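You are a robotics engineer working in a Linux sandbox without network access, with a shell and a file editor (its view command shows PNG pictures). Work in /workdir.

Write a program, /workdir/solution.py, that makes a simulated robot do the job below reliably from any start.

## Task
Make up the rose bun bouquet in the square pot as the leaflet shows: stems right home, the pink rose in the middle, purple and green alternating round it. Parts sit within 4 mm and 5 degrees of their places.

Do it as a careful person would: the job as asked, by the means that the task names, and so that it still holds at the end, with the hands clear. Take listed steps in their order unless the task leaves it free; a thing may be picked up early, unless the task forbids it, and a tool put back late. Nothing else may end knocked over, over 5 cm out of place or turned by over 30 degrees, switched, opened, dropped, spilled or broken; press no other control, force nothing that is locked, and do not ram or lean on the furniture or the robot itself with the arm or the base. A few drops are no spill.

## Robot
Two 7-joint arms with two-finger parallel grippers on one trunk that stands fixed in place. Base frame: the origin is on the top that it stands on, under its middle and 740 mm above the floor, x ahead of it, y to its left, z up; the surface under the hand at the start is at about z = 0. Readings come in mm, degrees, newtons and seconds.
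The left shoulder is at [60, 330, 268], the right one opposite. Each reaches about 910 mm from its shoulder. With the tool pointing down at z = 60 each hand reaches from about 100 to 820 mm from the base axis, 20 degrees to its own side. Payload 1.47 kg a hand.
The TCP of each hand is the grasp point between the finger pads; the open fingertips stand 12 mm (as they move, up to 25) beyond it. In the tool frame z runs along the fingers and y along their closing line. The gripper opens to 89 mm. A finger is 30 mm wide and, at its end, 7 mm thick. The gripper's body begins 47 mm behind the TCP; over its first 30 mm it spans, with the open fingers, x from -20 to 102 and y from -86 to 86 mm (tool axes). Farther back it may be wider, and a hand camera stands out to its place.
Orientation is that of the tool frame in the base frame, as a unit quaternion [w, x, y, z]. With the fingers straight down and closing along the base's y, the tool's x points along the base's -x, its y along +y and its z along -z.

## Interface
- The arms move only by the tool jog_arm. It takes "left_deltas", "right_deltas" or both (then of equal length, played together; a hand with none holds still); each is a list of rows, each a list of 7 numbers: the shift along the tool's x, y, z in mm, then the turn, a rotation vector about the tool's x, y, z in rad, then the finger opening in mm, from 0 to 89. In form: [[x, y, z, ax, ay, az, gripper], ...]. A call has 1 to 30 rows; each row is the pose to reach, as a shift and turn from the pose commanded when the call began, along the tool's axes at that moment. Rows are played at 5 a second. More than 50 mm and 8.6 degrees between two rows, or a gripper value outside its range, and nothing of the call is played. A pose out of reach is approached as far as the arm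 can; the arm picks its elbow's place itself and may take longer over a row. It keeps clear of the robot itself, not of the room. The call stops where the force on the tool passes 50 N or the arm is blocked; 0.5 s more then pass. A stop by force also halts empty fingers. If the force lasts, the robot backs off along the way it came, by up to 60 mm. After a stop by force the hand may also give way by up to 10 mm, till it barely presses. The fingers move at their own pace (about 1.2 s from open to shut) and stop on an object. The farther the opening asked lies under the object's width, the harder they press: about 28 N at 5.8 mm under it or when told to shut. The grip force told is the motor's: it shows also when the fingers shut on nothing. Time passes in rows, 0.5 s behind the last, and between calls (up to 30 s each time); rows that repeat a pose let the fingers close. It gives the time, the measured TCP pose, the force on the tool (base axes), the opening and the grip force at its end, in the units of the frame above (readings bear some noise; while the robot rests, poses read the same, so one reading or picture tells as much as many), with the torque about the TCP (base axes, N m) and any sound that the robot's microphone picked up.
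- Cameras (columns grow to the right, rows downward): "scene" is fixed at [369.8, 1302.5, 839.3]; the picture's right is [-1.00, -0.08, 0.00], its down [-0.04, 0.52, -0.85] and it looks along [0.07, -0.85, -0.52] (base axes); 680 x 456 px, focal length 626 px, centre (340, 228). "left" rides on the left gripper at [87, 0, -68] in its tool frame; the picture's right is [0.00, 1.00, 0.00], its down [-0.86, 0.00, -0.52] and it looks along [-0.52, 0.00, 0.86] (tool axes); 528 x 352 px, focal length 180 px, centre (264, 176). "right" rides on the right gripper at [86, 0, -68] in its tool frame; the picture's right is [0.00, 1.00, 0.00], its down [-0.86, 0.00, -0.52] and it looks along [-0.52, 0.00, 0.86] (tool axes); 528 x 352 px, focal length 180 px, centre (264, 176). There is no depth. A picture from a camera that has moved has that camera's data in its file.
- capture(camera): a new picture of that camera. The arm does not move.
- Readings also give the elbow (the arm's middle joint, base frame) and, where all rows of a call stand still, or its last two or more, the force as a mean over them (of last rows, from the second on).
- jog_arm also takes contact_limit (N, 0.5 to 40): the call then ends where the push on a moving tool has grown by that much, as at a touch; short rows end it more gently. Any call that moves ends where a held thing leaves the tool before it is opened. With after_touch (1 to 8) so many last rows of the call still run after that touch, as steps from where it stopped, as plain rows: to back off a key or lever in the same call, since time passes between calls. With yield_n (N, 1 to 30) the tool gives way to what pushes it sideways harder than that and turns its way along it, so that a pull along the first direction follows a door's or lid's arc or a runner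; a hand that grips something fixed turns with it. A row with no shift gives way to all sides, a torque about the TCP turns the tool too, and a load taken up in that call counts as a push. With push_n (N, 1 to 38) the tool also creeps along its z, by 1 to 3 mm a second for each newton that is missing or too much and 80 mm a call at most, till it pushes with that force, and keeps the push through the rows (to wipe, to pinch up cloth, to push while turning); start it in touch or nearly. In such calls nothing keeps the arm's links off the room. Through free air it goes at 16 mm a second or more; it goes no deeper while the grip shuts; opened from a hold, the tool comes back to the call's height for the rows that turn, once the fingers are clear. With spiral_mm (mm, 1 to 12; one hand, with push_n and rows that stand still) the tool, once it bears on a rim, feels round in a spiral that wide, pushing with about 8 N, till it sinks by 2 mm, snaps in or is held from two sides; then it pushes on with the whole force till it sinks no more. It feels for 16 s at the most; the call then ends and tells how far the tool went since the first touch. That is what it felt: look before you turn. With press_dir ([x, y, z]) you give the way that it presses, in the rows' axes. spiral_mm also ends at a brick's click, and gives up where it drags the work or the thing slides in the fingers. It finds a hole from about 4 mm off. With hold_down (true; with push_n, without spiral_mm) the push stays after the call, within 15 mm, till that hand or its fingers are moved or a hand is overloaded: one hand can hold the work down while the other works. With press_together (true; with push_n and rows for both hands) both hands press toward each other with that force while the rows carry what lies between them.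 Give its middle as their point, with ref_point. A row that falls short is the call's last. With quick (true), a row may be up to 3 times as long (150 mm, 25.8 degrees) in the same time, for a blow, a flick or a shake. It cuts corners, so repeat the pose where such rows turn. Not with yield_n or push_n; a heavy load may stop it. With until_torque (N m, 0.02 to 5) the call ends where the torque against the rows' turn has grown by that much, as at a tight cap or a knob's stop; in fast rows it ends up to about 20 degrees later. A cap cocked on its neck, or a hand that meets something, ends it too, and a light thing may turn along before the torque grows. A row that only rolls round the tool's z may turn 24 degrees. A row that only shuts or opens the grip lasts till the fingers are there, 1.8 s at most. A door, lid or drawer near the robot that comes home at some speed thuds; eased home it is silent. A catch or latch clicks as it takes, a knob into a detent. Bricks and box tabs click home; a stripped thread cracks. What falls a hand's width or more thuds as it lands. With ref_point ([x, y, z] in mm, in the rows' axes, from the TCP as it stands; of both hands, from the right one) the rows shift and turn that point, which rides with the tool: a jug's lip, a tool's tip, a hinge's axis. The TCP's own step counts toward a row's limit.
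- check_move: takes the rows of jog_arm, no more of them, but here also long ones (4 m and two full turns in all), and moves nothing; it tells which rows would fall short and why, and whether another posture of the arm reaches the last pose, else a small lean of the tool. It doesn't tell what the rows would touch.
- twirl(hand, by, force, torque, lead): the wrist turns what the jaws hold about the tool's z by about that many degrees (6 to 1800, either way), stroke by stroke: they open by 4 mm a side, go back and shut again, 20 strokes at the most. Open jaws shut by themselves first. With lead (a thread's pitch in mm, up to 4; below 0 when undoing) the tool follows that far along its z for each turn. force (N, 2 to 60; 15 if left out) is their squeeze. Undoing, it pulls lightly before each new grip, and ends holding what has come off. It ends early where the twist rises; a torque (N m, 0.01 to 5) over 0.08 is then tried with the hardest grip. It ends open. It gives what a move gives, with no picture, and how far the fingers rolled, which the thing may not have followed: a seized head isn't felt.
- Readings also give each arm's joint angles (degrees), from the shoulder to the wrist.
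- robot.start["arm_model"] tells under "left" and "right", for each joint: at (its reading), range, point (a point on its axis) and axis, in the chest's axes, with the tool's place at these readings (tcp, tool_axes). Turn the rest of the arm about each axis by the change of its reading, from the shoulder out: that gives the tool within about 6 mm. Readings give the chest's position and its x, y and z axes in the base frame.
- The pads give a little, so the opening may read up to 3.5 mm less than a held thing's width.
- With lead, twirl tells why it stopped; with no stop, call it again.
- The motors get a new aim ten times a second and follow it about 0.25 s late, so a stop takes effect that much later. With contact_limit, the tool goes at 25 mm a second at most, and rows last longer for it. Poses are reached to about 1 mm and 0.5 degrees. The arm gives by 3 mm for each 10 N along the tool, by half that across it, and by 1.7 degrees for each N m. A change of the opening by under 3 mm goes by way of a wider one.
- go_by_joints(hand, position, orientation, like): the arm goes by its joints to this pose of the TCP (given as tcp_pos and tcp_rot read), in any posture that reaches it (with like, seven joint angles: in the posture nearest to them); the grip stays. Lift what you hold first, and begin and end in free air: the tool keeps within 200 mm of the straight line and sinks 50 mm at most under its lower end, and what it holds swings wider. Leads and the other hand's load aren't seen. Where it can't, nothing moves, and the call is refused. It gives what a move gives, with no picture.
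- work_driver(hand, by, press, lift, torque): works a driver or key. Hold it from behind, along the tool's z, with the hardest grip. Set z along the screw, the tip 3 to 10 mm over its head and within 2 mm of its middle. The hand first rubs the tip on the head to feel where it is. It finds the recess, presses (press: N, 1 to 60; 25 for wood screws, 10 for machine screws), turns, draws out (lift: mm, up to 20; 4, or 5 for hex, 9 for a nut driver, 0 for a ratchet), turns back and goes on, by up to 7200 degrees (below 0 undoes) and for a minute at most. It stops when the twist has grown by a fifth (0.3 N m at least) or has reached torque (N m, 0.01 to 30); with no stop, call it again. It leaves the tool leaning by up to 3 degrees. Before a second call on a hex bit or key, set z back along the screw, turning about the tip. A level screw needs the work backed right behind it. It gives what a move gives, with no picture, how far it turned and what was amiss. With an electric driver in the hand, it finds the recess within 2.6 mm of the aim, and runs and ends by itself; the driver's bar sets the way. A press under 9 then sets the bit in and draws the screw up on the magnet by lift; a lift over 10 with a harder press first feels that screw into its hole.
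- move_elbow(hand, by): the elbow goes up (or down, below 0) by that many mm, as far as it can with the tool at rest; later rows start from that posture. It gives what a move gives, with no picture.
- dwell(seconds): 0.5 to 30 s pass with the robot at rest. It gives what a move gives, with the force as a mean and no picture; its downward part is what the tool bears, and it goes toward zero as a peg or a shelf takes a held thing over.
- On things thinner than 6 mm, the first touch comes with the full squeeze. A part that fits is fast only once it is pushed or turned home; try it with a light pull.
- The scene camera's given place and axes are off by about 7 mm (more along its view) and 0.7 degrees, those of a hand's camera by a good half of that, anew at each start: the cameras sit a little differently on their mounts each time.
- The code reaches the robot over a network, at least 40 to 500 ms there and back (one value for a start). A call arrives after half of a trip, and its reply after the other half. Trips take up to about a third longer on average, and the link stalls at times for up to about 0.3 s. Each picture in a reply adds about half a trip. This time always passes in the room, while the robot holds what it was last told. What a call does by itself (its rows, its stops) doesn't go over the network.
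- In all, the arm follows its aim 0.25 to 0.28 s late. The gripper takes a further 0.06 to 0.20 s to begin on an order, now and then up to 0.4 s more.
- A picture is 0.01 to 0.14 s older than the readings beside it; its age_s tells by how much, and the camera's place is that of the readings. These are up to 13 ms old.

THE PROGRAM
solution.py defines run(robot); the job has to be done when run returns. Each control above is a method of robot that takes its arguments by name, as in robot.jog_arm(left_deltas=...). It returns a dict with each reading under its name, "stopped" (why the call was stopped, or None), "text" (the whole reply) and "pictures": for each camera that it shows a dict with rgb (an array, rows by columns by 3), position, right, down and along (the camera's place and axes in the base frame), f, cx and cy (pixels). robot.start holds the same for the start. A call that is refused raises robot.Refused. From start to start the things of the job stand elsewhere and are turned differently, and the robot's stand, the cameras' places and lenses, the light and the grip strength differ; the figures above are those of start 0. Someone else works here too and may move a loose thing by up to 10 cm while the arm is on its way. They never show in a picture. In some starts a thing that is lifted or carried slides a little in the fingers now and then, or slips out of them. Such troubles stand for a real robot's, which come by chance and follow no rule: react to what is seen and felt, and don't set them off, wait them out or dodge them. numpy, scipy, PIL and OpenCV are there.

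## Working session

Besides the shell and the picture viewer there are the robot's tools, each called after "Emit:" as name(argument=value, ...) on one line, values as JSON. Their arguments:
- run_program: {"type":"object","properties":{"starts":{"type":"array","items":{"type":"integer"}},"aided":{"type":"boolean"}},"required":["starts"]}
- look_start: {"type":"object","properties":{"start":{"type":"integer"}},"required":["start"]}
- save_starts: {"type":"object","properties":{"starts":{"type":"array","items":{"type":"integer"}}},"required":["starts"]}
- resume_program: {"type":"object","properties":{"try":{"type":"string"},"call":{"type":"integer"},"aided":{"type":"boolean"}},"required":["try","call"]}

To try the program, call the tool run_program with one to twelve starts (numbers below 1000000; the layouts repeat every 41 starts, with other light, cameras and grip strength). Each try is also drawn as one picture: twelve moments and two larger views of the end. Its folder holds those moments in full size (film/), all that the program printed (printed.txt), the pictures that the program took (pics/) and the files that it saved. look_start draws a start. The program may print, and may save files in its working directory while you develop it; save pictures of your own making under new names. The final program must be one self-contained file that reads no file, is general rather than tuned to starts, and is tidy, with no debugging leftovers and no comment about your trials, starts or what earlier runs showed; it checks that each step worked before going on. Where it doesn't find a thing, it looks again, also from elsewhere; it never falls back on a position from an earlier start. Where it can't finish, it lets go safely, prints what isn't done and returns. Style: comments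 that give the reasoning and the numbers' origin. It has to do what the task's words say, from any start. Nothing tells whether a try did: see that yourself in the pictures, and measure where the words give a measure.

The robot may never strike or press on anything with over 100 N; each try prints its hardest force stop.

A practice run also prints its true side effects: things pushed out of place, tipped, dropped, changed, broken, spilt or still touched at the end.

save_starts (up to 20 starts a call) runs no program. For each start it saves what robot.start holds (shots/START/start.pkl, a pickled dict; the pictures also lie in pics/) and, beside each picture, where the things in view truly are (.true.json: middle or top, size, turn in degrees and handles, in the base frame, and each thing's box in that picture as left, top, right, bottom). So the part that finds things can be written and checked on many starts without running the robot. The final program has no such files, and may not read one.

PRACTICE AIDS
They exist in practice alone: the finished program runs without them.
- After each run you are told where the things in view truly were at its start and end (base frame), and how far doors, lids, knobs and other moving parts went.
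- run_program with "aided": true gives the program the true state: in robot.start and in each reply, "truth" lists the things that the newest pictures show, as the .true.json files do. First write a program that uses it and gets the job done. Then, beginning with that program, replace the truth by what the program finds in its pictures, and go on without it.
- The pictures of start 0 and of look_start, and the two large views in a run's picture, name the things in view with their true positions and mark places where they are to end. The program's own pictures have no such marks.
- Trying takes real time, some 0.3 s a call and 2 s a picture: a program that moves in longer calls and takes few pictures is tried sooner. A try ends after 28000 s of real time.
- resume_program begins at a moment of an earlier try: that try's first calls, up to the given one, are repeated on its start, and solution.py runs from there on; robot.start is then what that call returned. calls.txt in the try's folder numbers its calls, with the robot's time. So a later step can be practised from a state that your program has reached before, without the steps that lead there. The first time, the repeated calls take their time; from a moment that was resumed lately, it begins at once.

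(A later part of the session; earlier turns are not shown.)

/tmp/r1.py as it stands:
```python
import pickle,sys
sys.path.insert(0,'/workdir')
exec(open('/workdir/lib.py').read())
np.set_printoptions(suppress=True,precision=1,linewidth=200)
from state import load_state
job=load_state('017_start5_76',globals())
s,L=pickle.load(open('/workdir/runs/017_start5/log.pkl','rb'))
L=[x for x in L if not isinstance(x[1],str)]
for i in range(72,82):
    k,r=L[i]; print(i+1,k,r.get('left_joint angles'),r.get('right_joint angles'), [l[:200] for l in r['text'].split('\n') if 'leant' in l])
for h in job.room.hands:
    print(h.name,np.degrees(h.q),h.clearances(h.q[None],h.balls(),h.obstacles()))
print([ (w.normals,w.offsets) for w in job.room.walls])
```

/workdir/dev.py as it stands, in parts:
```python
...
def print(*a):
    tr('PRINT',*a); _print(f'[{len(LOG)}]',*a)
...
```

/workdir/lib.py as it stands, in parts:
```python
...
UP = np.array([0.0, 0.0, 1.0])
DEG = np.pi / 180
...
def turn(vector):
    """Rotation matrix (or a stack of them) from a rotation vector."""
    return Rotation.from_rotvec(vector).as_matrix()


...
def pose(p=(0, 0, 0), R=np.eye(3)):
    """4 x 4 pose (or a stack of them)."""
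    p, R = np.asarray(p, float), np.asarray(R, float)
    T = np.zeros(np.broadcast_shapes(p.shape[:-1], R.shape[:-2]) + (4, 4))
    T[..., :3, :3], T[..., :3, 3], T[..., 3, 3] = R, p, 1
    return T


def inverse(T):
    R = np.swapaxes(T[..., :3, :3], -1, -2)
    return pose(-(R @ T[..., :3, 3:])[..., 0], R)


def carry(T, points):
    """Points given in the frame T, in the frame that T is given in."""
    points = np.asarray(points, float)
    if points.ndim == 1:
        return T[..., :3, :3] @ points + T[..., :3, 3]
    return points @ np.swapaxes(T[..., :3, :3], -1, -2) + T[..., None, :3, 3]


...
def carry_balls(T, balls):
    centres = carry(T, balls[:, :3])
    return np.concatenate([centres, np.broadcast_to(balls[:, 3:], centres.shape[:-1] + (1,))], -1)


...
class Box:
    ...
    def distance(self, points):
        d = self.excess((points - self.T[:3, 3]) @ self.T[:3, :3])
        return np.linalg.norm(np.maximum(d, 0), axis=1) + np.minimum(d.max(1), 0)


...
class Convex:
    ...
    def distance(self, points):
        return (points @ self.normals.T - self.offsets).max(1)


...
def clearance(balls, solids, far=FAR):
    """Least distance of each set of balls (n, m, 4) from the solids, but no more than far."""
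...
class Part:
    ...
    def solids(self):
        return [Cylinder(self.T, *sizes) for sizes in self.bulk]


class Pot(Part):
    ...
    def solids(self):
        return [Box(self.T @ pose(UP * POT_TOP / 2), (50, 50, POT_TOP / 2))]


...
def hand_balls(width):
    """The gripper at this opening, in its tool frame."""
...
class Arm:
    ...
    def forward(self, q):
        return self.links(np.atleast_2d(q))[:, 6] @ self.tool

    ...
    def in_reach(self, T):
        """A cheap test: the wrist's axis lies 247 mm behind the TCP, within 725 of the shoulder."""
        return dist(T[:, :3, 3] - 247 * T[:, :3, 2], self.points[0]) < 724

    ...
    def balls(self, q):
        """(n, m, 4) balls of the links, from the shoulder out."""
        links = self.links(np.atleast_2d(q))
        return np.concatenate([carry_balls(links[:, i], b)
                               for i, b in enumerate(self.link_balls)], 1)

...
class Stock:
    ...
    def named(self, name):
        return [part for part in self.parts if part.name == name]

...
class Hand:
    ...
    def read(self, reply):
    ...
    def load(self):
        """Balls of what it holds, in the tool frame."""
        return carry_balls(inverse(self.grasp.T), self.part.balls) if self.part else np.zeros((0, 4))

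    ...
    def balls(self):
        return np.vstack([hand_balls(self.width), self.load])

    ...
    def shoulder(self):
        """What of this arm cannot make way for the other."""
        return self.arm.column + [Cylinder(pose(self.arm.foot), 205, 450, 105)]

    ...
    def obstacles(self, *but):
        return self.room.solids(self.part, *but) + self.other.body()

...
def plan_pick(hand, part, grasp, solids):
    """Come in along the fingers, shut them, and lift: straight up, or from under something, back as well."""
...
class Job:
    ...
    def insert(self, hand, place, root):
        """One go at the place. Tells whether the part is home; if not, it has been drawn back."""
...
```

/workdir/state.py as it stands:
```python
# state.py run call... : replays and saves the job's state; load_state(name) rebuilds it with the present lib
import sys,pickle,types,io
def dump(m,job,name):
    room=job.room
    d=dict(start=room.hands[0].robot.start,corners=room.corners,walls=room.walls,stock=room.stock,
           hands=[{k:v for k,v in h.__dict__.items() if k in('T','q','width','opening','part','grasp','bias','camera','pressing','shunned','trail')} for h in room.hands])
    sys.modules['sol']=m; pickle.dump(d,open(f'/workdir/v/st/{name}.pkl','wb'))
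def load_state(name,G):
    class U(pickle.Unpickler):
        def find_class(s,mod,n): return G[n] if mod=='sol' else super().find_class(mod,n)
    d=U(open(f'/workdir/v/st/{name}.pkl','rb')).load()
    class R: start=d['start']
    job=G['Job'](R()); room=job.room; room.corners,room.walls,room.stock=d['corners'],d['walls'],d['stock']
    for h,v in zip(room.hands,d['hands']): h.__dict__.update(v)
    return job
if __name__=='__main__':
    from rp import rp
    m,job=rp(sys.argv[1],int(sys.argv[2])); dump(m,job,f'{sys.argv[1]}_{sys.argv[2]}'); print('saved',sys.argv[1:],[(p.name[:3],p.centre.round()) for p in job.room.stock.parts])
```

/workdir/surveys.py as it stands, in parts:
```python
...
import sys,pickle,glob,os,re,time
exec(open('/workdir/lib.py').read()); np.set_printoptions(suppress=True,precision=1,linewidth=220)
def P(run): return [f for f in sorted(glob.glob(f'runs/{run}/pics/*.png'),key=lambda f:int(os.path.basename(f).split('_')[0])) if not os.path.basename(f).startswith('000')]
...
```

```bash
cd /workdir; cat >> /tmp/r1.py <<'E'
h=job.room.hands[0]
for q in ([-3.5, -53.4, 4.9, 132.8, 3.9, 100.4, 146.6],[49.5, -31.2, 11.2, 133.9, -1.6, 107.7, 91.5],[88.0, -33.3, 8.6, 129.9, -5.9, 113.2, 84.3]):
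    q=np.radians([q]); B=h.arm.balls(q)[0]
    print(np.degrees(q), h.arm.forward(q)[0,:3,3])
    for s in h.obstacles():
        d=s.distance(B[:,:3])-B[:,3]
        if d.min()<15: print('  ',type(s).__name__,s.low,s.high,d.argmin(),B[d.argmin()],d.min())
E
python3 /tmp/r1.py | tail -20; grep -v '  pic' runs/017_start5/trace.txt | cut -c1-220 | head -30; python3 - <<'E'
import pickle
s,L=pickle.load(open('/workdir/runs/017_start5/log.pkl','rb'))
for t in s['truth']: print({k:t[k] for k in t if k in('name','centre','size','yaw','top')})
E
```

```text
74 go_by_joints [-3.5, -53.4, 4.9, 132.8, 3.9, 100.4, 146.6] [15.7, 16.4, 5.0, 90.6, 15.8, 98.8, -44.9] []
75 capture None None []
76 go_by_joints [49.5, -31.2, 11.2, 133.9, -1.6, 107.7, 91.5] [15.7, 16.4, 5.0, 90.6, 15.8, 98.8, -44.8] []
77 go_by_joints [88.0, -33.3, 8.6, 129.9, -5.9, 113.2, 84.3] [15.7, 16.4, 5.0, 90.6, 15.8, 98.8, -44.8] ['the left upper arm leant on something, up to 37 N']
78 jog_arm [87.7, -31.4, 8.3, 118.7, -6.9, 122.3, 83.1] [15.7, 16.4, 5.0, 90.6, 15.8, 98.8, -44.8] ['the left upper arm leant on something, up to 6 N']
79 jog_arm [87.7, -31.3, 8.3, 118.7, -6.9, 122.3, 83.1] [15.7, 16.4, 5.0, 90.6, 15.8, 98.8, -44.8] []
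80 jog_arm [87.7, -31.3, 8.3, 118.7, -6.9, 122.3, 83.1] [14.8, 20.5, 6.0, 63.1, 17.5, 121.3, -37.7] []
81 jog_arm [87.7, -31.3, 8.3, 118.7, -6.9, 122.3, 83.1] [14.7, 20.7, 6.0, 62.6, 17.5, 121.6, -37.7] []
82 go_by_joints [75.6, -4.0, -9.8, 98.6, -0.6, 85.4, 5.5] [14.7, 20.8, 6.0, 62.5, 17.5, 121.6, -37.7] []
left [ 49.5 -31.2  11.2 133.9  -1.6 107.7  91.5] (array([40.]), array([-24.8]))
right [ 15.7  16.4   5.   90.6  15.8  98.8 -44.9] (array([40.]), array([40.]))
[(array([[-1., -0., -0.]]), array([-1186.])), (array([[-0., -1., -0.]]), array([-494.]))]
[[ -3.5 -53.4   4.9 132.8   3.9 100.4 146.6]] [255.8 307.  376.5]
   Balls [-316.  184.  -16.] [ 36. 516. 316.] 2 [ 15.8 242.1 305.1  50. ] -40.05098474063138
[[ 49.5 -31.2  11.2 133.9  -1.6 107.7  91.5]] [159.2 173.4 294.1]
   Convex [-100000. -100000. -100000.] [100000. 100000. 100000.] 8 [ 46.3 443.7 553.7  56. ] -5.674540336956397
   Balls [-316.  184.  -16.] [ 36. 516. 316.] 1 [ -2.2 276.7 268.   56. ] -24.75871273032547
[[ 88.  -33.3   8.6 129.9  -5.9 113.2  84.3]] [ 65.4 152.8 330. ]
   Convex [-100000. -100000. -100000.] [100000. 100000. 100000.] 7 [ 38.3 448.3 540.3  58. ] -12.339914049262916
   Balls [-316.  184.  -16.] [ 36. 516. 316.] 1 [-21.8 327.  268.   56. ] 1.7729034995572448
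[43] survey -> 18 views, walls 2, missing [] hol[ 214. -104.   95.] pot[418. -30.  50.] ste[329. 138. 107.] ste[ 23. 207.  24.] ste[407. 227.  24.] ste[261. 282.  24.] gre[ 749. -123.   19.] gre[701. 135.  24.] pur[552. 
[43] inspect 
[43] plan_transfer -> holder [ 213.9 -103.7   95. ] cost 4.7 right -0/53 open 71 direct 1.3s
[49]     fit pot 2 S 0.89/505 moved [-0.1  0.1 -0.3] 0.3 err [-0.5 -0.2 -0.6] tilt 0.2/0
[53]     fit holder 2 S 0.90/928 moved [-0.1 -0.5  0.3] 0.2 err [-0.2 -0.1  0. ] tilt 0.1/0
[53] plan_transfer -> holder [ 213.8 -104.2   95. ] cost 6.7 right -0/53 open 71 direct 1.2s
[53] pick 
[56]     fit holder 1 S 0.93/208 moved [-0.1  0.2 -0. ] 0.1 err [-0.4  0.1 -0.3] tilt 0.0/0
[57]    jog_arm right [213.8, -104.6, 167.3] F [0.2, -0.3, -0.3] w 70.7 0.0 
[58]     fit holder 1 S 0.95/322 moved [0.  0.1 0.2] 0.1 err [-0.2 -0.  -0.1] tilt 0.1/0
[61]     fit holder 1 H 0.89/334 moved [-0.   0.1  0.4] 0.1 err [-0.  -0.4  0.1] tilt 0.1/0
[61] fit 
[63]     fit holder 1 H 0.85/331 moved [-0.1 -0.4 -1.5] 0.2 err [-0.1 -0.4 -0.9] tilt 0.3/0
[63]     fit pot 1 S 0.73/55 moved [ 0.  -0.3 -0. ] 0.0 err [-0.5 -0.4 -0.5] tilt 0.0/0
[63] insert 
[65]    jog_arm right [417.6, -29.1, 267.6] F [0.1, 0.5, -0.4] w 53.1 27.6 
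[66]     fit holder 1 H 0.84/332 moved [-0.3 -0.1  0.3] 1.0 err [-0.5 -0.4 -1.2] tilt 1.0/1
[66]     fit pot 1 S 0.65/60 moved [ 0.4 -0.1 -0. ] 0.2 err [-0.1 -0.2 -0.5] tilt 0.0/0
[68]    jog_arm right [417.8, -28.7, 213.9] F [-0.9, -0.4, -0.5] w 53.1 27.4 ['stopped in row 19 (right hand): touch']
[70] inspect 
[75]     fit holder 2 S 0.94/596 moved [0.4 0.5 0. ] 0.2 err [-0.1  0.4 -0.3] tilt 0.0/0
[75]     fit holder 2 A 0.94/596 moved [ 0. -0.  0.] 0.0 err [-0.1  0.4 -0.3] tilt 0.0/0
[75] plan_transfer -> stem [329.3 137.6 106.7] cost 5.5 right 15/53 open 71 direct 5.0s
[77]    go_by_joints left [65.4, 152.8, 329.8] F [-0.3, 0.7, 0.0] w 88.9 0.1 ['the left upper arm leant on something, up to 37 N', 'stops so far: 1', 'stopped (left hand): the arm was blocked; the commanded pose is now t
[77] PRINT Setback: the left arm was stopped: stopped (left hand): the arm was blocked; the commanded pose is now the measured one.
[78]    jog_arm left [65.9, 153.4, 389.8] F [-0.5, -0.7, 0.7] w 88.9 0.0 ['the left upper arm leant on something, up to 6 N', 'stops so far: 1']
[79]    jog_arm left [65.8, 153.3, 389.4] F [-0.4, -0.5, 0.1] w 88.9 0.0 ['stops so far: 1']
[80]    jog_arm right [454.1, -107.8, 398.8] F [-0.1, -0.2, -0.4] w 61.9 0.1 ['stops so far: 1']
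[81]    jog_arm right [455.0, -108.4, 399.6] F [-0.8, 0.0, 0.2] w 88.9 0.1 ['stops so far: 1']
[82]    go_by_joints left [250.2, -84.1, 366.4] F [0.2, -1.1, -0.2] w 88.9 0.0 ['stops so far: 1']
{'name': 'square gift pot', 'centre': [418.0, -30.0, 44.0], 'size': [100.0, 100.0, 87.0], 'yaw': -74.0}
{'name': 'stem holder', 'centre': [214.0, -104.0, 82.0], 'size': [156.0, 156.0, 163.0], 'yaw': -17.0}
{'name': 'pink steamed rose', 'centre': [634.0, 79.0, 29.0], 'size': [49.0, 49.0, 41.0], 'yaw': 9.0}
{'name': 'cupped stem', 'centre': [58.0, 229.0, 15.0], 'size': [55.0, 52.0, 115.0], 'yaw': -57.0}
{'name': 'purple steamed rose', 'centre': [573.0, -71.0, 21.0], 'size': [49.0, 49.0, 41.0], 'yaw': -102.0}
{'name': 'cupped stem', 'centre': [220.0, 277.0, 15.0], 'size': [55.0, 52.0, 115.0], 'yaw': 98.0}
{'name': 'green steamed rose', 'centre': [750.0, -123.0, 21.0], 'size': [49.0, 49.0, 41.0], 'yaw': 105.0}
{'name': 'cupped stem', 'centre': [328.0, 137.0, 66.0], 'size': [55.0, 52.0, 115.0], 'yaw': -2.0}
{'name': 'purple steamed rose', 'centre': [553.0, 113.0, 29.0], 'size': [49.0, 49.0, 41.0], 'yaw': 149.0}
{'name': 'cupped stem', 'centre': [448.0, 230.0, 15.0], 'size': [55.0, 52.0, 115.0], 'yaw': -84.0}
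{'name': 'green steamed rose', 'centre': [701.0, 137.0, 29.0], 'size': [49.0, 49.0, 41.0], 'yaw': -141.0}
{'name': 'stem rack', 'centre': [284.0, 139.0, 20.0], 'size': [320.0, 70.0, 40.0], 'yaw': -2.0}
{'name': 'bun board', 'centre': [634.0, 79.0, 4.0], 'size': [230.0, 170.0, 8.0], 'yaw': 9.0}
{'name': 'leaflet', 'centre': [727.0, 341.0, 133.0], 'size': [420.0, 193.0, 265.0], 'yaw': -1.0}
```

```bash
cd /workdir; for r in 016_start{1,2,3,26} 017_start{4,5,6,7,8,10,12,13,14,15}; do echo $r; grep -v '  pic' runs/$r/trace.txt | grep -A3 '\] insert' | grep 'fit stem 1 H' | cut -c1-130; done
```

```text
016_start1
[97]     fit stem 1 H 0.80/185 moved [0.1 0.3 0.2] 0.1 err [ 0.2 -0.2 -0.3] tilt 22.3/22
[126]     fit stem 1 H 0.79/113 moved [-1.9  1.8  0.4] 0.7 err [-2.8  1.6  0.7] tilt 23.2/23
[176]     fit stem 1 H 0.89/161 moved [-1.7  1.2 -0.2] 0.7 err [-3.2  2.1 -0.8] tilt 22.9/23
[223]     fit stem 1 H 0.90/121 moved [ 0.5  0.6 -0. ] 0.3 err [ 0.1  0.6 -0.5] tilt 21.9/22
016_start2
[98]     fit stem 1 H 0.86/159 moved [ 0.1 -0.7  0.1] 0.1 err [ 0.5 -2.9  0.1] tilt 22.7/22
[139]     fit stem 1 H 0.92/239 moved [-0.2 -1.6 -1.2] 0.5 err [0.1 0.5 0.7] tilt 22.8/22
[171]     fit stem 1 H 0.91/161 moved [-0.1  0.1 -0. ] 0.1 err [ 0.2 -0.6  0. ] tilt 22.2/22
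[262]     fit stem 1 H 0.90/156 moved [0.1 0.4 0.2] 0.2 err [0.  1.6 0.1] tilt 22.5/22
016_start3
[94]     fit stem 1 H 0.84/161 moved [ 0.3  1.3 -0.4] 1.0 err [ 1.1  3.4 -0.2] tilt 23.1/23
[122]     fit stem 1 H 0.87/145 moved [-0.8 -1.   0.2] 0.4 err [-0.4 -0.9 -0.5] tilt 23.2/23
[170]     fit stem 1 H 0.93/195 moved [ 0. -0.  0.] 0.2 err [0.9 0.8 0.6] tilt 22.6/23
[219]     fit stem 1 H 0.91/180 moved [-0.7  0.6  0. ] 0.5 err [-2.9  2.9  0.2] tilt 22.7/22
016_start26
[100]     fit stem 1 H 0.91/153 moved [-0.3  0.1 -0.2] 0.3 err [-0.3  0.  -0.7] tilt 22.2/22
[127]     fit stem 1 H 0.88/117 moved [-1.6  1.5 -0.2] 0.9 err [-3.   2.7 -0.4] tilt 23.3/22
[156]     fit stem 1 H 0.80/143 moved [-0.5 -0.5  0.4] 0.2 err [-0.3  0.   0.8] tilt 22.6/22
[203]     fit stem 1 H 0.84/132 moved [ 0.1 -0.1  0.2] 0.5 err [-0.2  0.9  0.1] tilt 22.3/22
017_start4
[96]     fit stem 1 H 0.68/191 moved [-0.   1.   0.5] 2.1 err [1.7 3.4 0. ] tilt 22.4/22
[134]     fit stem 1 H 0.89/244 moved [-0.8 -0.5  0.7] 3.9 err [0.7 0.7 0.9] tilt 26.3/25
[154]     fit stem 1 H 0.84/250 moved [-0.9 -0.3  0.5] 3.4 err [0.8 0.1 0.1] tilt 25.8/25
[174]     fit stem 1 H 0.90/241 moved [-0.9 -0.4  0.6] 3.8 err [1.  0.6 0.3] tilt 26.4/25
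[252]     fit stem 1 H 0.93/157 moved [ 0.6  1.3 -0.2] 1.7 err [0.3 0.2 0.4] tilt 23.6/23
[426]     fit stem 1 H 0.88/196 moved [ 0.2  0.3 -0. ] 0.3 err [ 1.4  2.4 -0.2] tilt 22.6/22
017_start5
[140]     fit stem 1 H 0.96/169 moved [ 0.1 -0.2  0.3] 0.3 err [ 0.3 -1.   0.1] tilt 22.6/22
[272]     fit stem 1 H 0.90/125 moved [0.2 0.  0. ] 0.1 err [ 0.9  0.4 -0.6] tilt 22.5/22
017_start6
[100]     fit stem 1 H 0.97/178 moved [-0.2 -0.2  0.1] 0.1 err [-1.  -0.4 -0.3] tilt 22.5/23
[194]     fit stem 1 H 0.93/256 moved [0.4 0.3 0.3] 1.1 err [0.6 0.3 1.3] tilt 23.5/24
[248]     fit stem 1 H 0.82/144 moved [-0.5  0.6  0.1] 1.1 err [ 0.6 -1.5  0.7] tilt 23.4/22
[296]     fit stem 1 H 0.84/159 moved [ 0.   0.1 -0.2] 2.0 err [-2.2  2.2 -0.7] tilt 24.1/24
017_start7
[94]     fit stem 1 H 0.95/231 moved [ 0.3 -1.6  0.7] 0.6 err [ 0.6 -2.2  0.6] tilt 22.2/23
[128]     fit stem 1 H 0.94/234 moved [-0.1  0.2  0.5] 1.0 err [-0.2  1.4  0.5] tilt 23.0/23
[175]     fit stem 1 H 0.95/177 moved [-0.1 -1.4  0. ] 0.8 err [ 0.7  1.8 -0.3] tilt 22.1/22
[301]     fit stem 1 H 0.87/198 moved [-0.1 -0.1  0.1] 0.3 err [ 0.5 -0.2 -0.2] tilt 22.8/23
017_start8
[97]     fit stem 1 H 0.96/179 moved [-0.5  0.6 -1. ] 1.0 err [-0.3 -0.  -0.9] tilt 21.7/22
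[149]     fit stem 1 H 0.86/159 moved [ 0.4 -0.5  0.1] 0.1 err [ 0.1 -0.1 -0.6] tilt 22.5/22
[266]     fit stem 1 H 0.93/141 moved [0.1 0.2 0. ] 0.1 err [-0.3  0.6 -0.3] tilt 22.8/22
[357]     fit stem 1 H 0.91/126 moved [0.  0.  0.1] 0.1 err [-0.1 -0.  -0.7] tilt 22.4/22
017_start10
[95]     fit stem 1 H 0.93/163 moved [-0.1 -0.1 -0. ] 0.2 err [-0.5  0.4  0. ] tilt 22.5/22
[124]     fit stem 1 H 0.87/118 moved [-0.   0.1  0.1] 0.2 err [ 0.3  0.  -0. ] tilt 22.1/22
[165]     fit stem 1 H 0.95/256 moved [ 0.1 -0.  -0. ] 0.4 err [-0.  -0.7 -0. ] tilt 22.7/22
[213]     fit stem 1 H 0.87/115 moved [ 0.  -0.3  0.1] 0.3 err [ 0.2  0.5 -0.5] tilt 22.1/22
017_start12
[95]     fit stem 1 H 0.88/172 moved [ 3.3 -2.1  4. ] 2.3 err [-3.8  1.6 -0.1] tilt 24.2/24
[246]     fit stem 1 H 0.94/167 moved [-0.1 -0.   0.1] 0.3 err [0.1 0.9 0.8] tilt 22.3/22
[296]     fit stem 1 H 0.96/137 moved [0.1 0.2 0.1] 0.3 err [-1.  -0.6  1.4] tilt 22.8/22
017_start13
[99]     fit stem 1 H 0.94/170 moved [ 0.1  0.  -0. ] 0.1 err [-0.3  0.2 -0.2] tilt 22.4/22
[147]     fit stem 1 H 0.99/148 moved [-0.4  0.  -0.3] 0.4 err [ 1.  -0.4  0.4] tilt 22.2/21
[194]     fit stem 1 H 0.98/123 moved [-1.  -0.7  0.1] 0.8 err [ 0.  -1.2 -0.4] tilt 22.1/22
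[241]     fit stem 1 H 0.85/139 moved [ 0.5  0.3 -0. ] 0.3 err [-0.3  0.4 -0.2] tilt 22.3/22
017_start14
[104]     fit stem 1 H 0.84/190 moved [-0.1 -0.   0. ] 0.2 err [ 0.2 -0.8 -0.2] tilt 22.5/23
[132]     fit stem 1 H 0.95/175 moved [ 0.2  0.4 -0. ] 0.2 err [ 1.   0.6 -0.4] tilt 22.6/23
[162]     fit stem 1 H 0.93/137 moved [-0.1 -0.1  0. ] 0.1 err [-0.5 -0.7 -0.3] tilt 22.5/22
[210]     fit stem 1 H 0.88/131 moved [-0.3 -0.1  0.1] 0.5 err [ 0.7  0.3 -0.2] tilt 22.2/22
017_start15
[102]     fit stem 1 H 0.84/204 moved [0.1 1.1 0. ] 0.9 err [0.7 2.9 0.1] tilt 23.2/23
[150]     fit stem 1 H 0.90/205 moved [-0.1  1.6 -0.1] 1.2 err [0.4 2.5 0.2] tilt 23.3/23
```

```bash
cd /workdir; grep -v '  pic' runs/017_start4/trace.txt | cut -c1-210 | sed -n 20,140p
```

```text
[69]    jog_arm left [406.2, 235.6, 214.2] F [-0.1, 0.2, -0.3] w 53.1 28.5 ['stopped in row 18 (left hand): touch']
[71] inspect 
[75]     fit holder 2 S 0.96/678 moved [0.1 0.5 0.2] 0.4 err [ 0.8 -0.1 -0.1] tilt 0.1/0
[75]     fit holder 2 A 0.96/678 moved [0.  0.  0.2] 0.1 err [ 0.8 -0.1 -0.1] tilt 0.1/0
[75] plan_transfer -> stem [489.2  96.  107.1] cost 4.8 left 35/53 open 71 direct 3.1s
[83]     fit stem 2 A 0.91/216 moved [-0.3  0.4  0.4] 3.5 err [ 0.1 -0.1 -1. ] tilt 2.1/2
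[83] plan_transfer -> stem [488.9  96.4 107.5] cost 6.9 left 35/53 open 71 direct 1.1s
[83] pick 
[86]     fit stem 1 S 0.90/102 moved [-0.2  0.3 -0.1] 0.5 err [-0.1  0.2 -1. ] tilt 2.1/2
[87]    jog_arm left [490.3, 91.1, 125.4] F [-0.6, -0.4, 1.0] w 70.7 0.1 
[88]     fit stem 1 S 0.87/138 moved [-0.3  2.7  0. ] 0.7 err [-0.3  2.6 -0.9] tilt 2.1/2
[91]     fit stem 1 H 0.88/172 moved [-0.4  2.3  0.3] 0.7 err [-0.8  1.7 -0.4] tilt 2.7/2
[91] fit 
[93]     fit stem 1 H 0.88/218 moved [-0.1 -0.6 -0.3] 0.4 err [ 0.4  1.5 -0.4] tilt 22.6/23
[93]     fit holder 1 S 0.94/134 moved [-1.1 -0.7 -0.1] 1.0 err [-0.3 -0.8 -0.4] tilt 0.1/0
[93] insert 
[95]    jog_arm left [323.6, 208.4, 207.9] F [-0.8, 0.8, -0.1] w 54.0 28.3 
[96]     fit stem 1 H 0.68/191 moved [-0.   1.   0.5] 2.1 err [1.7 3.4 0. ] tilt 22.4/22
[96]     fit holder 1 S 0.61/317 moved [-0.9 -0.4  0.1] 0.2 err [-0.1 -0.5 -0.2] tilt 0.1/0
[98]    jog_arm left [338.4, 211.7, 172.7] F [0.6, 0.7, 0.1] w 54.0 27.5 ['stopped in row 14 (left hand): touch']
[99]    jog_arm left [340.9, 211.3, 167.1] F [-2.1, 1.0, 10.4] w 54.0 27.4 
[101] inspect 
[105]     fit holder 2 S 0.93/443 moved [ 0.3 -0.  -0.1] 0.2 err [ 0.1 -0.1 -0.4] tilt 0.1/0
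[105]     fit stem 2 A 0.87/142 moved [-0.5  0.8 -1.4] 0.7 err [ 0.8  0.5 -1.2] tilt 22.2/22
[105]     fit holder 2 A 0.94/444 moved [ 0.  -0.  -0.1] 0.1 err [ 0.1 -0.1 -0.4] tilt 0.1/0
[105] plan_transfer -> stem [694.9 157.8  24.6] cost 6.7 left 58/53 open 71 direct 1.9s
[112]     fit stem 2 A 0.95/344 moved [-0.9 -0.3 -0.4] 1.0 err [-0.5 -0.5 -0.3] tilt 77.1/78
[112]     fit stem 2 S 0.99/303 moved [-1.2  0.3  0.1] 0.6 err [-0.3  0.4 -0.1] tilt 76.8/78
[112] plan_transfer -> stem [694.  157.5  24.3] cost 8.8 left 58/53 open 71 direct 0.8s
[112] pick 
[116]     fit stem 1 S 0.99/166 moved [0.3 0.6 0. ] 0.1 err [-0.1  0.1 -0.2] tilt 77.1/78
[117]    jog_arm left [702.2, 164.7, 36.4] F [-0.4, -0.4, -0.2] w 70.6 0.1 
[118]     fit stem 1 S 0.98/264 moved [0.5 0.5 0.1] 0.2 err [ 0.1 -0.  -0.1] tilt 77.2/78
[121]     fit stem 1 H 0.96/263 moved [0.3 0.3 0.2] 0.4 err [ 0.7  0.  -0.3] tilt 77.4/78
[121] fit 
[124]     fit stem 1 H 0.93/266 moved [0.3 0.2 0.4] 0.4 err [ 0.1 -0.3  0.8] tilt 22.9/23
[124]     fit holder 1 S 0.00/0 moved [0. 0. 0.] 0.0 err [ 0.1 -0.1 -0.3] tilt 0.0/0
[124]     fit pot 1 S 0.00/0 moved [0. 0. 0.] 0.0 err [ 0.1  0.9 -0.5] tilt 0.0/0
[124]     fit stem 1 S 0.00/0 moved [0. 0. 0.] 0.0 err [ 1.4 -0.1  0.3] tilt 22.5/22
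[130]     fit holder 2 S 0.96/423 moved [ 0.1 -0.2 -0.1] 0.2 err [ 0.2 -0.2 -0.4] tilt 0.1/0
[130] insert 
[133]    jog_arm left [419.7, 151.7, 202.9] F [-0.8, -0.5, 0.2] w 52.3 27.8 
[134]     fit stem 1 H 0.89/244 moved [-0.8 -0.5  0.7] 3.9 err [0.7 0.7 0.9] tilt 26.3/25
[134]     fit holder 1 S 0.46/373 moved [-1.2 -0.7 -0.2] 0.6 err [-1.1 -0.9 -0.5] tilt 0.2/0
[136]    jog_arm left [419.6, 156.2, 191.5] F [1.0, 0.0, 0.7] w 52.3 27.5 ['stopped in row 4 (left hand): touch']
[139]    jog_arm left [421.3, 158.7, 192.6] F [0.2, -0.1, 1.3] w 52.3 28.1 ['stopped in row 4 (left hand): touch']
[142]    jog_arm left [417.3, 154.1, 191.3] F [0.5, -0.2, 0.9] w 52.3 28.0 ['stopped in row 4 (left hand): touch']
[150]     fit holder 2 S 0.95/461 moved [-0.6  0.1  0.1] 0.1 err [-0.4 -0.1 -0.2] tilt 0.1/0
[150] insert 
[153]    jog_arm left [420.4, 152.2, 201.6] F [-0.3, 1.2, -1.0] w 52.3 27.9 
[154]     fit stem 1 H 0.84/250 moved [-0.9 -0.3  0.5] 3.4 err [0.8 0.1 0.1] tilt 25.8/25
[154]     fit holder 1 S 0.45/375 moved [-0.5 -0.4 -0.1] 0.3 err [-0.9 -0.5 -0.4] tilt 0.2/0
[154]     fit pot 1 S 0.35/92 moved [-0.1 -0.6  0. ] 0.9 err [-0.5  0.3 -0.5] tilt 0.0/0
[154]     fit stem 1 S 0.80/222 moved [-1.6  1.6 -0.3] 3.0 err [-0.8  2.3 -0. ] tilt 22.7/22
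[156]    jog_arm left [418.1, 155.7, 191.8] F [0.5, 0.3, 1.0] w 52.3 28.3 ['stopped in row 5 (left hand): touch']
[159]    jog_arm left [419.4, 158.9, 192.7] F [0.0, -0.2, 0.3] w 52.3 28.5 ['stopped in row 4 (left hand): touch']
[162]    jog_arm left [416.9, 153.6, 191.3] F [-0.4, -0.1, -0.3] w 52.3 28.3 ['stopped in row 4 (left hand): touch']
[170]     fit holder 2 S 0.95/453 moved [ 0.4 -0.2 -0.2] 0.1 err [-0.  -0.3 -0.5] tilt 0.1/0
[170] insert 
[173]    jog_arm left [419.9, 152.7, 202.2] F [0.2, -0.6, -0.3] w 52.3 27.2 
[174]     fit stem 1 H 0.90/241 moved [-0.9 -0.4  0.6] 3.8 err [1.  0.6 0.3] tilt 26.4/25
[174]     fit holder 1 S 0.44/374 moved [-1.2 -0.6 -0.1] 0.6 err [-1.2 -0.8 -0.4] tilt 0.2/0
[174]     fit pot 1 S 0.39/92 moved [-0.9 -0.5  0. ] 0.9 err [-1.   0.2 -0.5] tilt 0.0/0
[174]     fit stem 1 S 0.79/223 moved [-1.8  0.7 -0.3] 3.5 err [-0.8  1.3 -0. ] tilt 22.7/22
[176]    jog_arm left [418.7, 156.1, 191.6] F [-0.5, 0.1, 2.1] w 52.3 27.8 ['stopped in row 5 (left hand): touch']
[179]    jog_arm left [420.2, 158.6, 192.8] F [1.0, 0.7, 1.1] w 52.3 28.2 ['stopped in row 4 (left hand): touch']
[182]    jog_arm left [417.4, 153.4, 191.0] F [0.2, -0.2, 0.9] w 52.3 27.9 ['stopped in row 5 (left hand): touch']
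[184] PRINT Setback: the stem does not go into its place.
[185] lay_down 
[188]     fit stem 1 H 0.95/270 moved [0.1 0.9 1.3] 3.1 err [ 0.1 -0.   0.2] tilt 76.6/77
[189]    jog_arm left [601.2, 507.7, 36.8] F [0.0, -0.4, -0.3] w 52.3 27.8 ['stopped in row 25 (left hand): touch']
[227] survey -> 14 views, walls 2, missing [] hol*[405. 236. 141.] pot*[405. 236.  50.] ste*[350. 221. 154.] ste[683.  30.  24.] ste[872. 165.  25.] ste[595. 519.  25.] gre[ 197. -132.   23.] gre[ 329. -163.   
[227] inspect 
[233]     fit holder 2 S 0.91/482 moved [-0.3  0.2 -0.2] 0.3 err [-0.2  0.2 -0.5] tilt 0.1/0
[233]     fit holder 2 A 0.97/477 moved [-0.  -0.1 -0.6] 0.2 err [-0.2  0.1 -0.9] tilt 0.2/0
[233]     fit stem 2 A 0.99/172 moved [-0.7 -0.2 -1.6] 2.7 err [ 0.7  0.1 -1.1] tilt 23.0/22
[233] plan_transfer -> stem [595.  518.6  24.8] cost 5.4 left 58/53 open 71 direct 2.0s
[238]     fit stem 2 A 0.97/366 moved [ 0.6  0.  -0.5] 4.0 err [-0.  -0.2  0.5] tilt 78.1/78
[238] plan_transfer -> stem [595.5 518.6  24.3] cost 7.2 left 45/53 open 71 direct 0.5s
[238] pick 
[242]     fit stem 1 S 0.98/156 moved [-0.3  0.1 -0. ] 0.1 err [-0.4 -0.2  0.5] tilt 78.1/78
[243]    jog_arm left [607.5, 510.4, 35.4] F [0.1, 0.8, 0.2] w 71.0 0.0 
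[244]     fit stem 1 S 0.99/239 moved [-0.3 -0.4 -0.1] 0.1 err [-0.3 -0.7  0.4] tilt 78.1/78
[247]     fit stem 1 H 0.95/239 moved [-0.   0.1  0.9] 1.0 err [0.4 0.1 0.5] tilt 77.4/78
[247] fit 
[249]     fit stem 1 H 0.98/237 moved [-0.1 -0.3  0. ] 0.2 err [0.4 0.  0.3] tilt 22.5/22
[249]     fit holder 1 S 0.98/43 moved [ 0.5  0.8 -0. ] 1.0 err [ 0.3  0.9 -0.3] tilt 0.0/0
[249] insert 
[251]    jog_arm left [385.7, 318.8, 206.7] F [-0.1, -0.2, 1.1] w 53.3 27.6 
[252]     fit stem 1 H 0.93/157 moved [ 0.6  1.3 -0.2] 1.7 err [0.3 0.2 0.4] tilt 23.6/23
[252]     fit holder 1 S 0.75/310 moved [0.3 1.2 0. ] 0.3 err [ 0.2  1.4 -0.3] tilt 0.2/0
[254]    jog_arm left [390.5, 303.0, 167.1] F [0.3, 0.3, 1.3] w 53.3 27.7 ['stopped in row 16 (left hand): touch']
[255]    jog_arm left [391.5, 303.3, 166.3] F [-2.3, 2.9, 10.3] w 53.3 28.0 
[257] inspect 
[261]     fit holder 2 S 0.86/649 moved [ 0.7 -1.2  0.2] 0.4 err [ 0.5 -0.  -0.1] tilt 0.2/0
[261]     fit stem 2 A 0.94/167 moved [-0.1 -0.  -0.7] 1.3 err [ 1.4 -1.2 -0.3] tilt 22.8/22
[261]     fit holder 2 A 0.87/645 moved [ 0.1 -0.   0.3] 0.3 err [ 0.6 -0.1  0. ] tilt 0.3/0
[261]     fit stem 2 A 0.97/64 moved [ 0.2 -0.2 -1.2] 1.7 err [ 1.2  0.1 -0.8] tilt 23.0/22
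[261] plan_transfer -> stem [683.   29.8  24.4] cost 10.3 left -78/53 open 71 relay [405.  456.1   2.8] 4.1s
[268]     fit stem 2 A 0.97/324 moved [-0.8  0.4 -0.1] 1.5 err [-0.1  0.4  0.3] tilt 77.7/78
[268] plan_transfer -> stem [682.2  30.2  24.3] cost 12.6 left -78/53 open 71 relay [539.3 499.1   2.8] 2.3s
[268] pick 
[271]     fit stem 1 S 0.99/118 moved [-0.4 -0.1 -0.1] 0.0 err [-0.4  0.3  0.3] tilt 77.7/78
[272]    jog_arm left [684.2, 22.4, 37.5] F [-0.4, -0.4, 0.9] w 70.4 0.2 
[273]     fit stem 1 S 0.95/149 moved [-0.3 -0.1  0. ] 0.3 err [-0.2  0.4  0.3] tilt 77.7/78
[276]     fit stem 1 H 0.00/149 moved [0. 0. 0.] 0.0 err [-84.7  92.2  44.1] tilt 77.7/177
[276] PRINT Setback: the stem has slipped.
[277]    jog_arm left [683.8, 22.2, 126.8] F [0.3, 0.2, 0.1] w 32.3 0.1 ['stopped in row 1 (left hand): the held thing left the tool; the commanded pose is now the measured one']
[277] PRINT Setback: the left hand has lost its load.
[321] survey -> 14 views, walls 2, missing [] hol*[406. 235. 141.] pot*[406. 235.  50.] ste*[391. 291. 154.] ste*[350. 220. 154.] ste[748. -29.  15.] ste[873. 165.  24.] gre[ 197. -132.   23.] gre[ 329. -163.  
[321] inspect 
[328]     fit holder 2 S 0.93/358 moved [-0.3 -0.5  0.2] 0.1 err [ 0.5 -0.5 -0.1] tilt 0.1/0
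[328]     fit holder 2 A 0.93/358 moved [-0.   0.   0.3] 0.4 err [ 0.4 -0.4  0. ] tilt 0.4/0
[328]     fit stem 2 A 0.95/84 moved [-1.   1.  -2.4] 3.6 err [-1.   1.  -2.9] tilt 19.8/22
[328]     fit stem 2 A 0.99/134 moved [-0.8 -0.2 -1. ] 2.3 err [-0.  -0.4 -0.7] tilt 22.5/22
[332]     fit holder 2 S 0.97/354 moved [-0.1  0.5  0.2] 0.1 err [ 0.5  0.  -0.1] tilt 0.1/0
[332]     fit stem 2 A 0.95/155 moved [-0.6  0.6  0.2] 4.1 err [ 0.3 -0.3  0.4] tilt 22.2/22
[332]     fit holder 2 A 0.95/358 moved [-0.1  0.1  0.7] 0.2 err [0.4 0.2 0.4] tilt 0.2/0
[332]     fit stem 2 A 0.99/165 moved [-0.6 -0.1 -0.6] 1.5 err [-0.3 -0.3 -0.5] tilt 21.9/22
[332] plan_transfer -> stem [872.8 164.6  24.1] cost 13.6 left -120/53 open 71 relay [479.5 736.8   2.8] 21.6s
[340]     fit stem 2 A 0.99/415 moved [-1.7  0.8  0.7] 0.1 err [0.4 0.1 0.6] tilt 77.5/78
```

```bash
cd /workdir; cat > /tmp/r2.py <<'E'
import pickle,sys
sys.path.insert(0,'/workdir')
exec(open('/workdir/lib.py').read())
np.set_printoptions(suppress=True,precision=1,linewidth=200)
from state import load_state
job=load_state('017_start15_159',globals()); room=job.room; st=room.stock
print('rack',st.fixtures[2].T[:3,3],st.fixtures[2].T[:3,0]*100)
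for p in st.named('stem'):
    if p.seat is not None: continue
    print(p.centre,p.T[:3,2]*100,'in rack frame cup',carry(inverse(st.fixtures[2].T),carry(p.T,108*UP)),'tip',carry(inverse(st.fixtures[2].T),p.T[:3,3]))
    for g in p.grasps:
        T=p.T@p.symmetry@g.T; B=carry_balls(T,hand_balls(g.width+9)); S=room.solids(p)
        c=clearance(B,S); k=c.argmax()
        worst=min(S,key=lambda s:clearance(B[k:k+1],[s])[0])
        print('  ',f'{np.degrees(np.arctan2(-g.T[2,0],-g.T[2,2])):.0f}/{g.width:.0f} h{g.T[2,3]:.0f}',f'{c[k]:.1f}',type(worst).__name__,S.index(worst),[h.arm.in_reach(T[k:k+1])[0] for h in room.hands],[f'{plan_pick(h,p,g,S+h.other.shoulder()).cost:.1f}' for h in room.hands])
E
python3 /tmp/r2.py; ls runs/017_start15 runs/017_start15/film
```

```text
rack [656.3 324.7  20. ] [72.5 68.8  0. ]
[579.7 175.4  24.2] [-57.8 -78.7  21.6] in rack frame cup [-166.   -57.     5.9] tip [-62.3 -38.3 -17.4]
   -0/53 h120 -10.9 Convex 0 [np.True_, np.True_] ['inf', 'inf']
   15/53 h119 -2.8 Box 9 [np.True_, np.True_] ['inf', 'inf']
   25/53 h119 -2.8 Box 9 [np.True_, np.True_] ['inf', 'inf']
   35/53 h118 -3.4 Box 9 [np.True_, np.True_] ['inf', 'inf']
   45/53 h116 -5.5 Box 9 [np.True_, np.True_] ['inf', 'inf']
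   58/53 h114 -3.7 Convex 0 [np.True_, np.True_] ['inf', 'inf']
   78/53 h111 -2.4 Box 9 [np.True_, np.True_] ['inf', 'inf']
   100/53 h107 -5.7 Box 9 [np.True_, np.False_] ['inf', 'inf']
   -60/53 h114 -3.6 Box 9 [np.True_, np.True_] ['inf', 'inf']
   -78/53 h111 -2.4 Box 9 [np.True_, np.True_] ['inf', 'inf']
   -100/53 h107 -5.7 Box 9 [np.True_, np.False_] ['inf', 'inf']
   -120/53 h103 -7.0 Box 9 [np.True_, np.False_] ['inf', 'inf']
   62/7 h63 -5.6 Box 9 [np.True_, np.True_] ['inf', 'inf']
   62/7 h40 -8.5 Box 9 [np.True_, np.False_] ['inf', 'inf']
   78/7 h59 -4.0 Box 9 [np.False_, np.False_] ['inf', 'inf']
   78/7 h70 0.1 Box 9 [np.False_, np.False_] ['inf', 'inf']
   78/7 h34 -6.1 Box 9 [np.False_, np.False_] ['inf', 'inf']
   98/7 h53 -7.4 Box 9 [np.False_, np.False_] ['inf', 'inf']
   98/7 h63 -3.4 Box 9 [np.False_, np.False_] ['inf', 'inf']
   98/7 h27 -9.6 Box 9 [np.True_, np.False_] ['inf', 'inf']
   -62/7 h63 -5.6 Box 9 [np.True_, np.True_] ['inf', 'inf']
   -62/7 h40 -8.5 Box 9 [np.True_, np.False_] ['inf', 'inf']
   -78/7 h59 -4.0 Box 9 [np.False_, np.False_] ['inf', 'inf']
   -78/7 h70 0.1 Box 9 [np.False_, np.False_] ['inf', 'inf']
   -78/7 h34 -6.1 Box 9 [np.False_, np.False_] ['inf', 'inf']
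   -98/7 h53 -7.4 Box 9 [np.False_, np.False_] ['inf', 'inf']
   -98/7 h63 -3.4 Box 9 [np.False_, np.False_] ['inf', 'inf']
   -98/7 h27 -9.6 Box 9 [np.True_, np.False_] ['inf', 'inf']
   -115/7 h42 -8.5 Box 9 [np.False_, np.False_] ['inf', 'inf']
   -135/7 h36 -10.2 Box 9 [np.False_, np.False_] ['inf', 'inf']
   -150/7 h33 -21.5 Box 9 [np.False_, np.False_] ['inf', 'inf']
[790.2 458.7  24.3] [-61.1  76.3  21. ] in rack frame cup [190.   12.8   6. ] tip [181.1 -92.4 -16.7]
   -0/53 h120 -12.2 Box 9 [np.True_, np.False_] ['inf', 'inf']
   15/53 h119 -11.5 Convex 0 [np.True_, np.False_] ['inf', 'inf']
   25/53 h119 -11.4 Convex 0 [np.False_, np.False_] ['inf', 'inf']
   35/53 h118 -10.8 Convex 0 [np.False_, np.False_] ['inf', 'inf']
   45/53 h116 -9.8 Convex 0 [np.False_, np.False_] ['inf', 'inf']
   58/53 h114 -8.0 Convex 0 [np.False_, np.False_] ['inf', 'inf']
   78/53 h111 -5.7 Convex 0 [np.False_, np.False_] ['inf', 'inf']
   100/53 h107 -9.4 Convex 0 [np.False_, np.False_] ['inf', 'inf']
   -60/53 h114 -7.7 Convex 0 [np.False_, np.False_] ['inf', 'inf']
   -78/53 h111 -5.7 Convex 0 [np.False_, np.False_] ['inf', 'inf']
   -100/53 h107 -9.4 Convex 0 [np.False_, np.False_] ['inf', 'inf']
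   -120/53 h103 -12.4 Box 9 [np.False_, np.False_] ['inf', 'inf']
   62/7 h63 1.4 Convex 0 [np.False_, np.False_] ['inf', 'inf']
   62/7 h40 1.4 Convex 0 [np.False_, np.False_] ['inf', 'inf']
   78/7 h59 1.6 Box 9 [np.False_, np.False_] ['inf', 'inf']
   78/7 h70 2.2 Balls 11 [np.False_, np.False_] ['inf', 'inf']
   78/7 h34 0.3 Convex 0 [np.True_, np.False_] ['inf', 'inf']
   98/7 h53 -3.3 Balls 11 [np.False_, np.False_] ['inf', 'inf']
   98/7 h63 -2.0 Box 9 [np.False_, np.False_] ['inf', 'inf']
   98/7 h27 -7.6 Convex 0 [np.True_, np.False_] ['inf', 'inf']
   -62/7 h63 1.4 Convex 0 [np.False_, np.False_] ['inf', 'inf']
   -62/7 h40 1.4 Convex 0 [np.False_, np.False_] ['inf', 'inf']
   -78/7 h59 3.1 Box 9 [np.False_, np.False_] ['inf', 'inf']
   -78/7 h70 6.9 Box 9 [np.False_, np.False_] ['inf', 'inf']
   -78/7 h34 5.0 Convex 0 [np.False_, np.False_] ['inf', 'inf']
   -98/7 h53 1.3 Box 9 [np.False_, np.False_] ['inf', 'inf']
   -98/7 h63 3.6 Box 9 [np.False_, np.False_] ['inf', 'inf']
   -98/7 h27 -2.0 Convex 0 [np.False_, np.False_] ['inf', 'inf']
   -115/7 h42 -3.8 Convex 0 [np.False_, np.False_] ['inf', 'inf']
   -135/7 h36 -9.0 Balls 11 [np.False_, np.False_] ['inf', 'inf']
   -150/7 h33 -28.1 Convex 0 [np.False_, np.False_] ['inf', 'inf']
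runs/017_start15:
calls.txt
film
film.png
log.pkl
pics
printed.txt
solution.py
trace.txt

runs/017_start15/film:
00_0s.png
01_77s.png
02_163s.png
03_323s.png
04_499s.png
05_880s.png
06_1085s.png
07_1485s.png
08_1828s.png
09_2499s.png
10_2952s.png
11_3361s.png
```

```bash
cd /workdir; ls shots/15 shots/15/pics; python3 - <<'E'
import pickle,numpy as np,glob,json
exec(open('/workdir/lib.py').read())
np.set_printoptions(suppress=True,precision=0,linewidth=200)
for s in range(30):
    T={}
    for f in glob.glob(f'shots/{s}/pics/*.true.json'):
        d=json.load(open(f)); 
        for t in (d if isinstance(d,list) else d.get('things',d)): T[t['name'],tuple(t['centre'])]=t
    rk=[t for t in T.values() if 'rack' in t['name']]
    if not rk: print(s,'no rack'); continue
    R=inverse(pose(np.array(rk[0]['centre'])*[1,1,0],turn(UP*rk[0]['yaw']*DEG)))
    print(s,rk[0]['centre'],*[f"{carry(R,t['centre'])} t{t.get('tilt')}" for t in T.values() if 'cupped' in t['name']])
E
```

```text
shots/15:
pics
start.pkl

shots/15/pics:
000_left.json
000_left.png
000_left.true.json
000_right.json
000_right.png
000_right.true.json
000_scene.json
000_scene.png
000_scene.true.json
0 [624.0, 249.0, 20.0] [-183.    0.   15.] t78 [-96. 155.  15.] t78 [ 33. 101.  15.] t78 [180. 142.  15.] t78
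1 [649.0, 228.0, 20.0] [-161.  100.   15.] t78 [ 96. 171.  15.] t78 [44.  0. 66.] t1 [127.  -1.  66.] t2
2 [253.0, 25.0, 20.0] [-200.   -9.   58.] t180 [ 37. 143.  15.] t78 [185. 154.  15.] t78 [281. -17.  15.] t78
3 [437.0, 444.0, 20.0] [-166.  160.   15.] t78 [ 51. 174.  15.] t78 [44. -1. 66.] t1 [126.  -3.  66.] t2
4 [578.0, 185.0, 20.0] [-193.  183.   15.] t78 [-21.  94.  15.] t78 [ 27. 143.  15.] t78 [127.  -2.  66.] t2
5 [284.0, 139.0, 20.0] [-229.   82.   15.] t78 [-69. 136.  15.] t78 [44. -0. 66.] t1 [161.  97.  15.] t78
6 no rack
7 [330.0, 577.0, 20.0] [-115.  160.   15.] t78 [ 82. 169.  15.] t78 [23. 60. 35.] t55 [181.  54.  15.] t78
8 [619.0, 229.0, 20.0] [-134.  112.   15.] t78 [-44.  -1.  66.] t2 [86. 78. 15.] t78 [192. -23.  15.] t78
9 [168.0, 203.0, 20.0] [-150.  132.   15.] t78 [-43.  -1.  66.] t2 [44. -1. 66.] t1 [194.   5.  15.] t78
10 [662.0, 288.0, 20.0] [-74. 134.  15.] t78 [138. 169.  15.] t78 [44.  0. 66.] t1 [254.  41.  15.] t78
11 [230.0, 148.0, 20.0] [-125.   53.   35.] t55 [ 27. 133.  15.] t78 [98. 37. 58.] t5 [243.   4.  15.] t78
12 no rack
13 [684.0, 334.0, 20.0] [ -6. 216.  15.] t78 [-44.  -1.  66.] t2 [156. 101.  15.] t78 [214.  -4.  15.] t78
14 [621.0, 205.0, 20.0] [-122.   71.   15.] t78 [-43.  -1.  66.] t2 [16. 49. 35.] t54 [127.  -3.  66.] t2
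15 no rack
16 no rack
17 [348.0, 570.0, 20.0] [-168.  105.   15.] t78 [ 23. 165.  17.] t79 [128. 164.  15.] t78 [205.  39.  15.] t78
18 [131.0, 191.0, 20.0] [-69.  97.  15.] t78 [-44.  -1.  66.] t2 [196. 150.  15.] t78 [127.  -2.  66.] t2
19 [649.0, 228.0, 20.0] [-233.   60.   15.] t78 [-71.  71.  15.] t78 [ 35. 148.  15.] t78 [209. -33.  15.] t78
20 [649.0, 228.0, 20.0] [-219.  -18.   15.] t78 [ 28. 183.  15.] t78 [45. 81. 15.] t78 [222.  51.  15.] t78
21 [649.0, 228.0, 20.0] [-161.   91.   15.] t78 [  8. 121.  15.] t78 [44.  0. 66.] t1 [174.  49.  15.] t78
22 no rack
23 [643.0, 237.0, 20.0] [-47. 222.  15.] t78 [-43.  -1.  66.] t2 [147. 131.  15.] t78 [255.  40.  15.] t78
24 no rack
25 [720.0, 298.0, 20.0] [-227.  -50.   15.] t78 [-48.  92.  15.] t78 [ 1. 52. 35.] t55 [125.  73.  15.] t78
26 no rack
27 no rack
28 [653.0, 118.0, 20.0] [-252. -173.   15.] t78 [-44.  -0.  66.] t2 [44.  0. 66.] t1 [127.  -1.  66.] t2
29 no rack
```

View /workdir/runs/017_start15/film/00_0s.png

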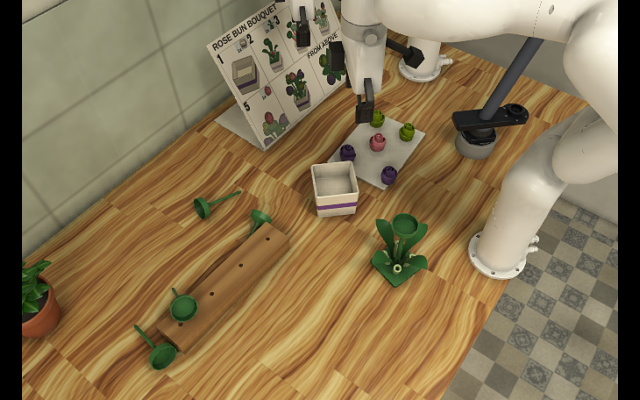

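```bash
cd /workdir; ls runs/017_start5/film; cat > /tmp/r3.py <<'E'
import pickle,sys
sys.path.insert(0,'/workdir')
exec(open('/workdir/lib.py').read())
np.set_printoptions(suppress=True,precision=1,linewidth=200)
from state import load_state
job=load_state('017_start5_76',globals()); room=job.room; st=room.stock
print(room.corners,room.feet)
for s in st.fixtures[3:]:
    print(s.low,s.high,len(s.centres))
    C=s.centres
    for y in np.unique(C[:,1]): print(int(y),' '.join(f"{int(C[(C[:,0]==x)&(C[:,1]==y),2].max(initial=0)):3d}" for x in np.unique(C[:,0])))
    print('   ',' '.join(f'{int(x):3d}' for x in np.unique(C[:,0])))
E
python3 /tmp/r3.py; python3 -c "
import cv2,glob,numpy as np
f=sorted(glob.glob('runs/017_start5/film/*.png')); cv2.imwrite('v/a.png',np.hstack([cv2.imread(f[0]),cv2.imread(f[2])]))"
```

```text
00_0s.png
01_24s.png
02_49s.png
03_104s.png
04_140s.png
05_176s.png
06_233s.png
07_298s.png
08_377s.png
09_496s.png
10_618s.png
11_756s.png
[[-300. -384.    0.]
 [1196. -384.    0.]
 [1196.  504.    0.]
 [-300.  504.    0.]] [[  60.1  330.     0. ]
 [  60.1 -330.     0. ]]
[-316.  184.  -16.] [ 36. 516. 316.] 737
210   0   0   0   0   0   0   0   0   0   0   0   0 250 270 290 290
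230   0   0   0   0   0   0   0   0   0   0   0 250 270 250   0   0
250   0   0   0   0   0   0   0   0   0   0 250 270 250 210   0   0
270   0   0   0   0   0   0   0   0 210 250 250 230 210 190   0   0
290   0   0   0   0   0   0   0 210 230 230 230 190 170   0   0   0
310   0   0   0   0   0   0 210 210 230 210 170 150   0   0   0   0
330   0   0   0   0   0 190 210 210 210 150 150 130   0   0   0   0
350   0   0   0 130 190 190 190 170 130 130 110   0   0   0   0   0
370   0   0 150 170 170 190 190 130 110  90   0   0   0   0   0   0
390   0 130 150 170 170 190 190 110  70   0   0   0   0   0   0   0
410   0 130 150 150 150 130  90  70   0   0   0   0   0   0   0   0
430   0 130 130 130 130  70  50   0   0   0   0   0   0   0   0   0
450  90 110 110 110  50  50   0   0   0   0   0   0   0   0   0   0
470  70  90  70  50  10   0   0   0   0   0   0   0   0   0   0   0
490  10  50  30   0   0   0   0   0   0   0   0   0   0   0   0   0
    -290 -270 -250 -230 -210 -190 -170 -150 -130 -110 -90 -70 -50 -30 -10  10
```

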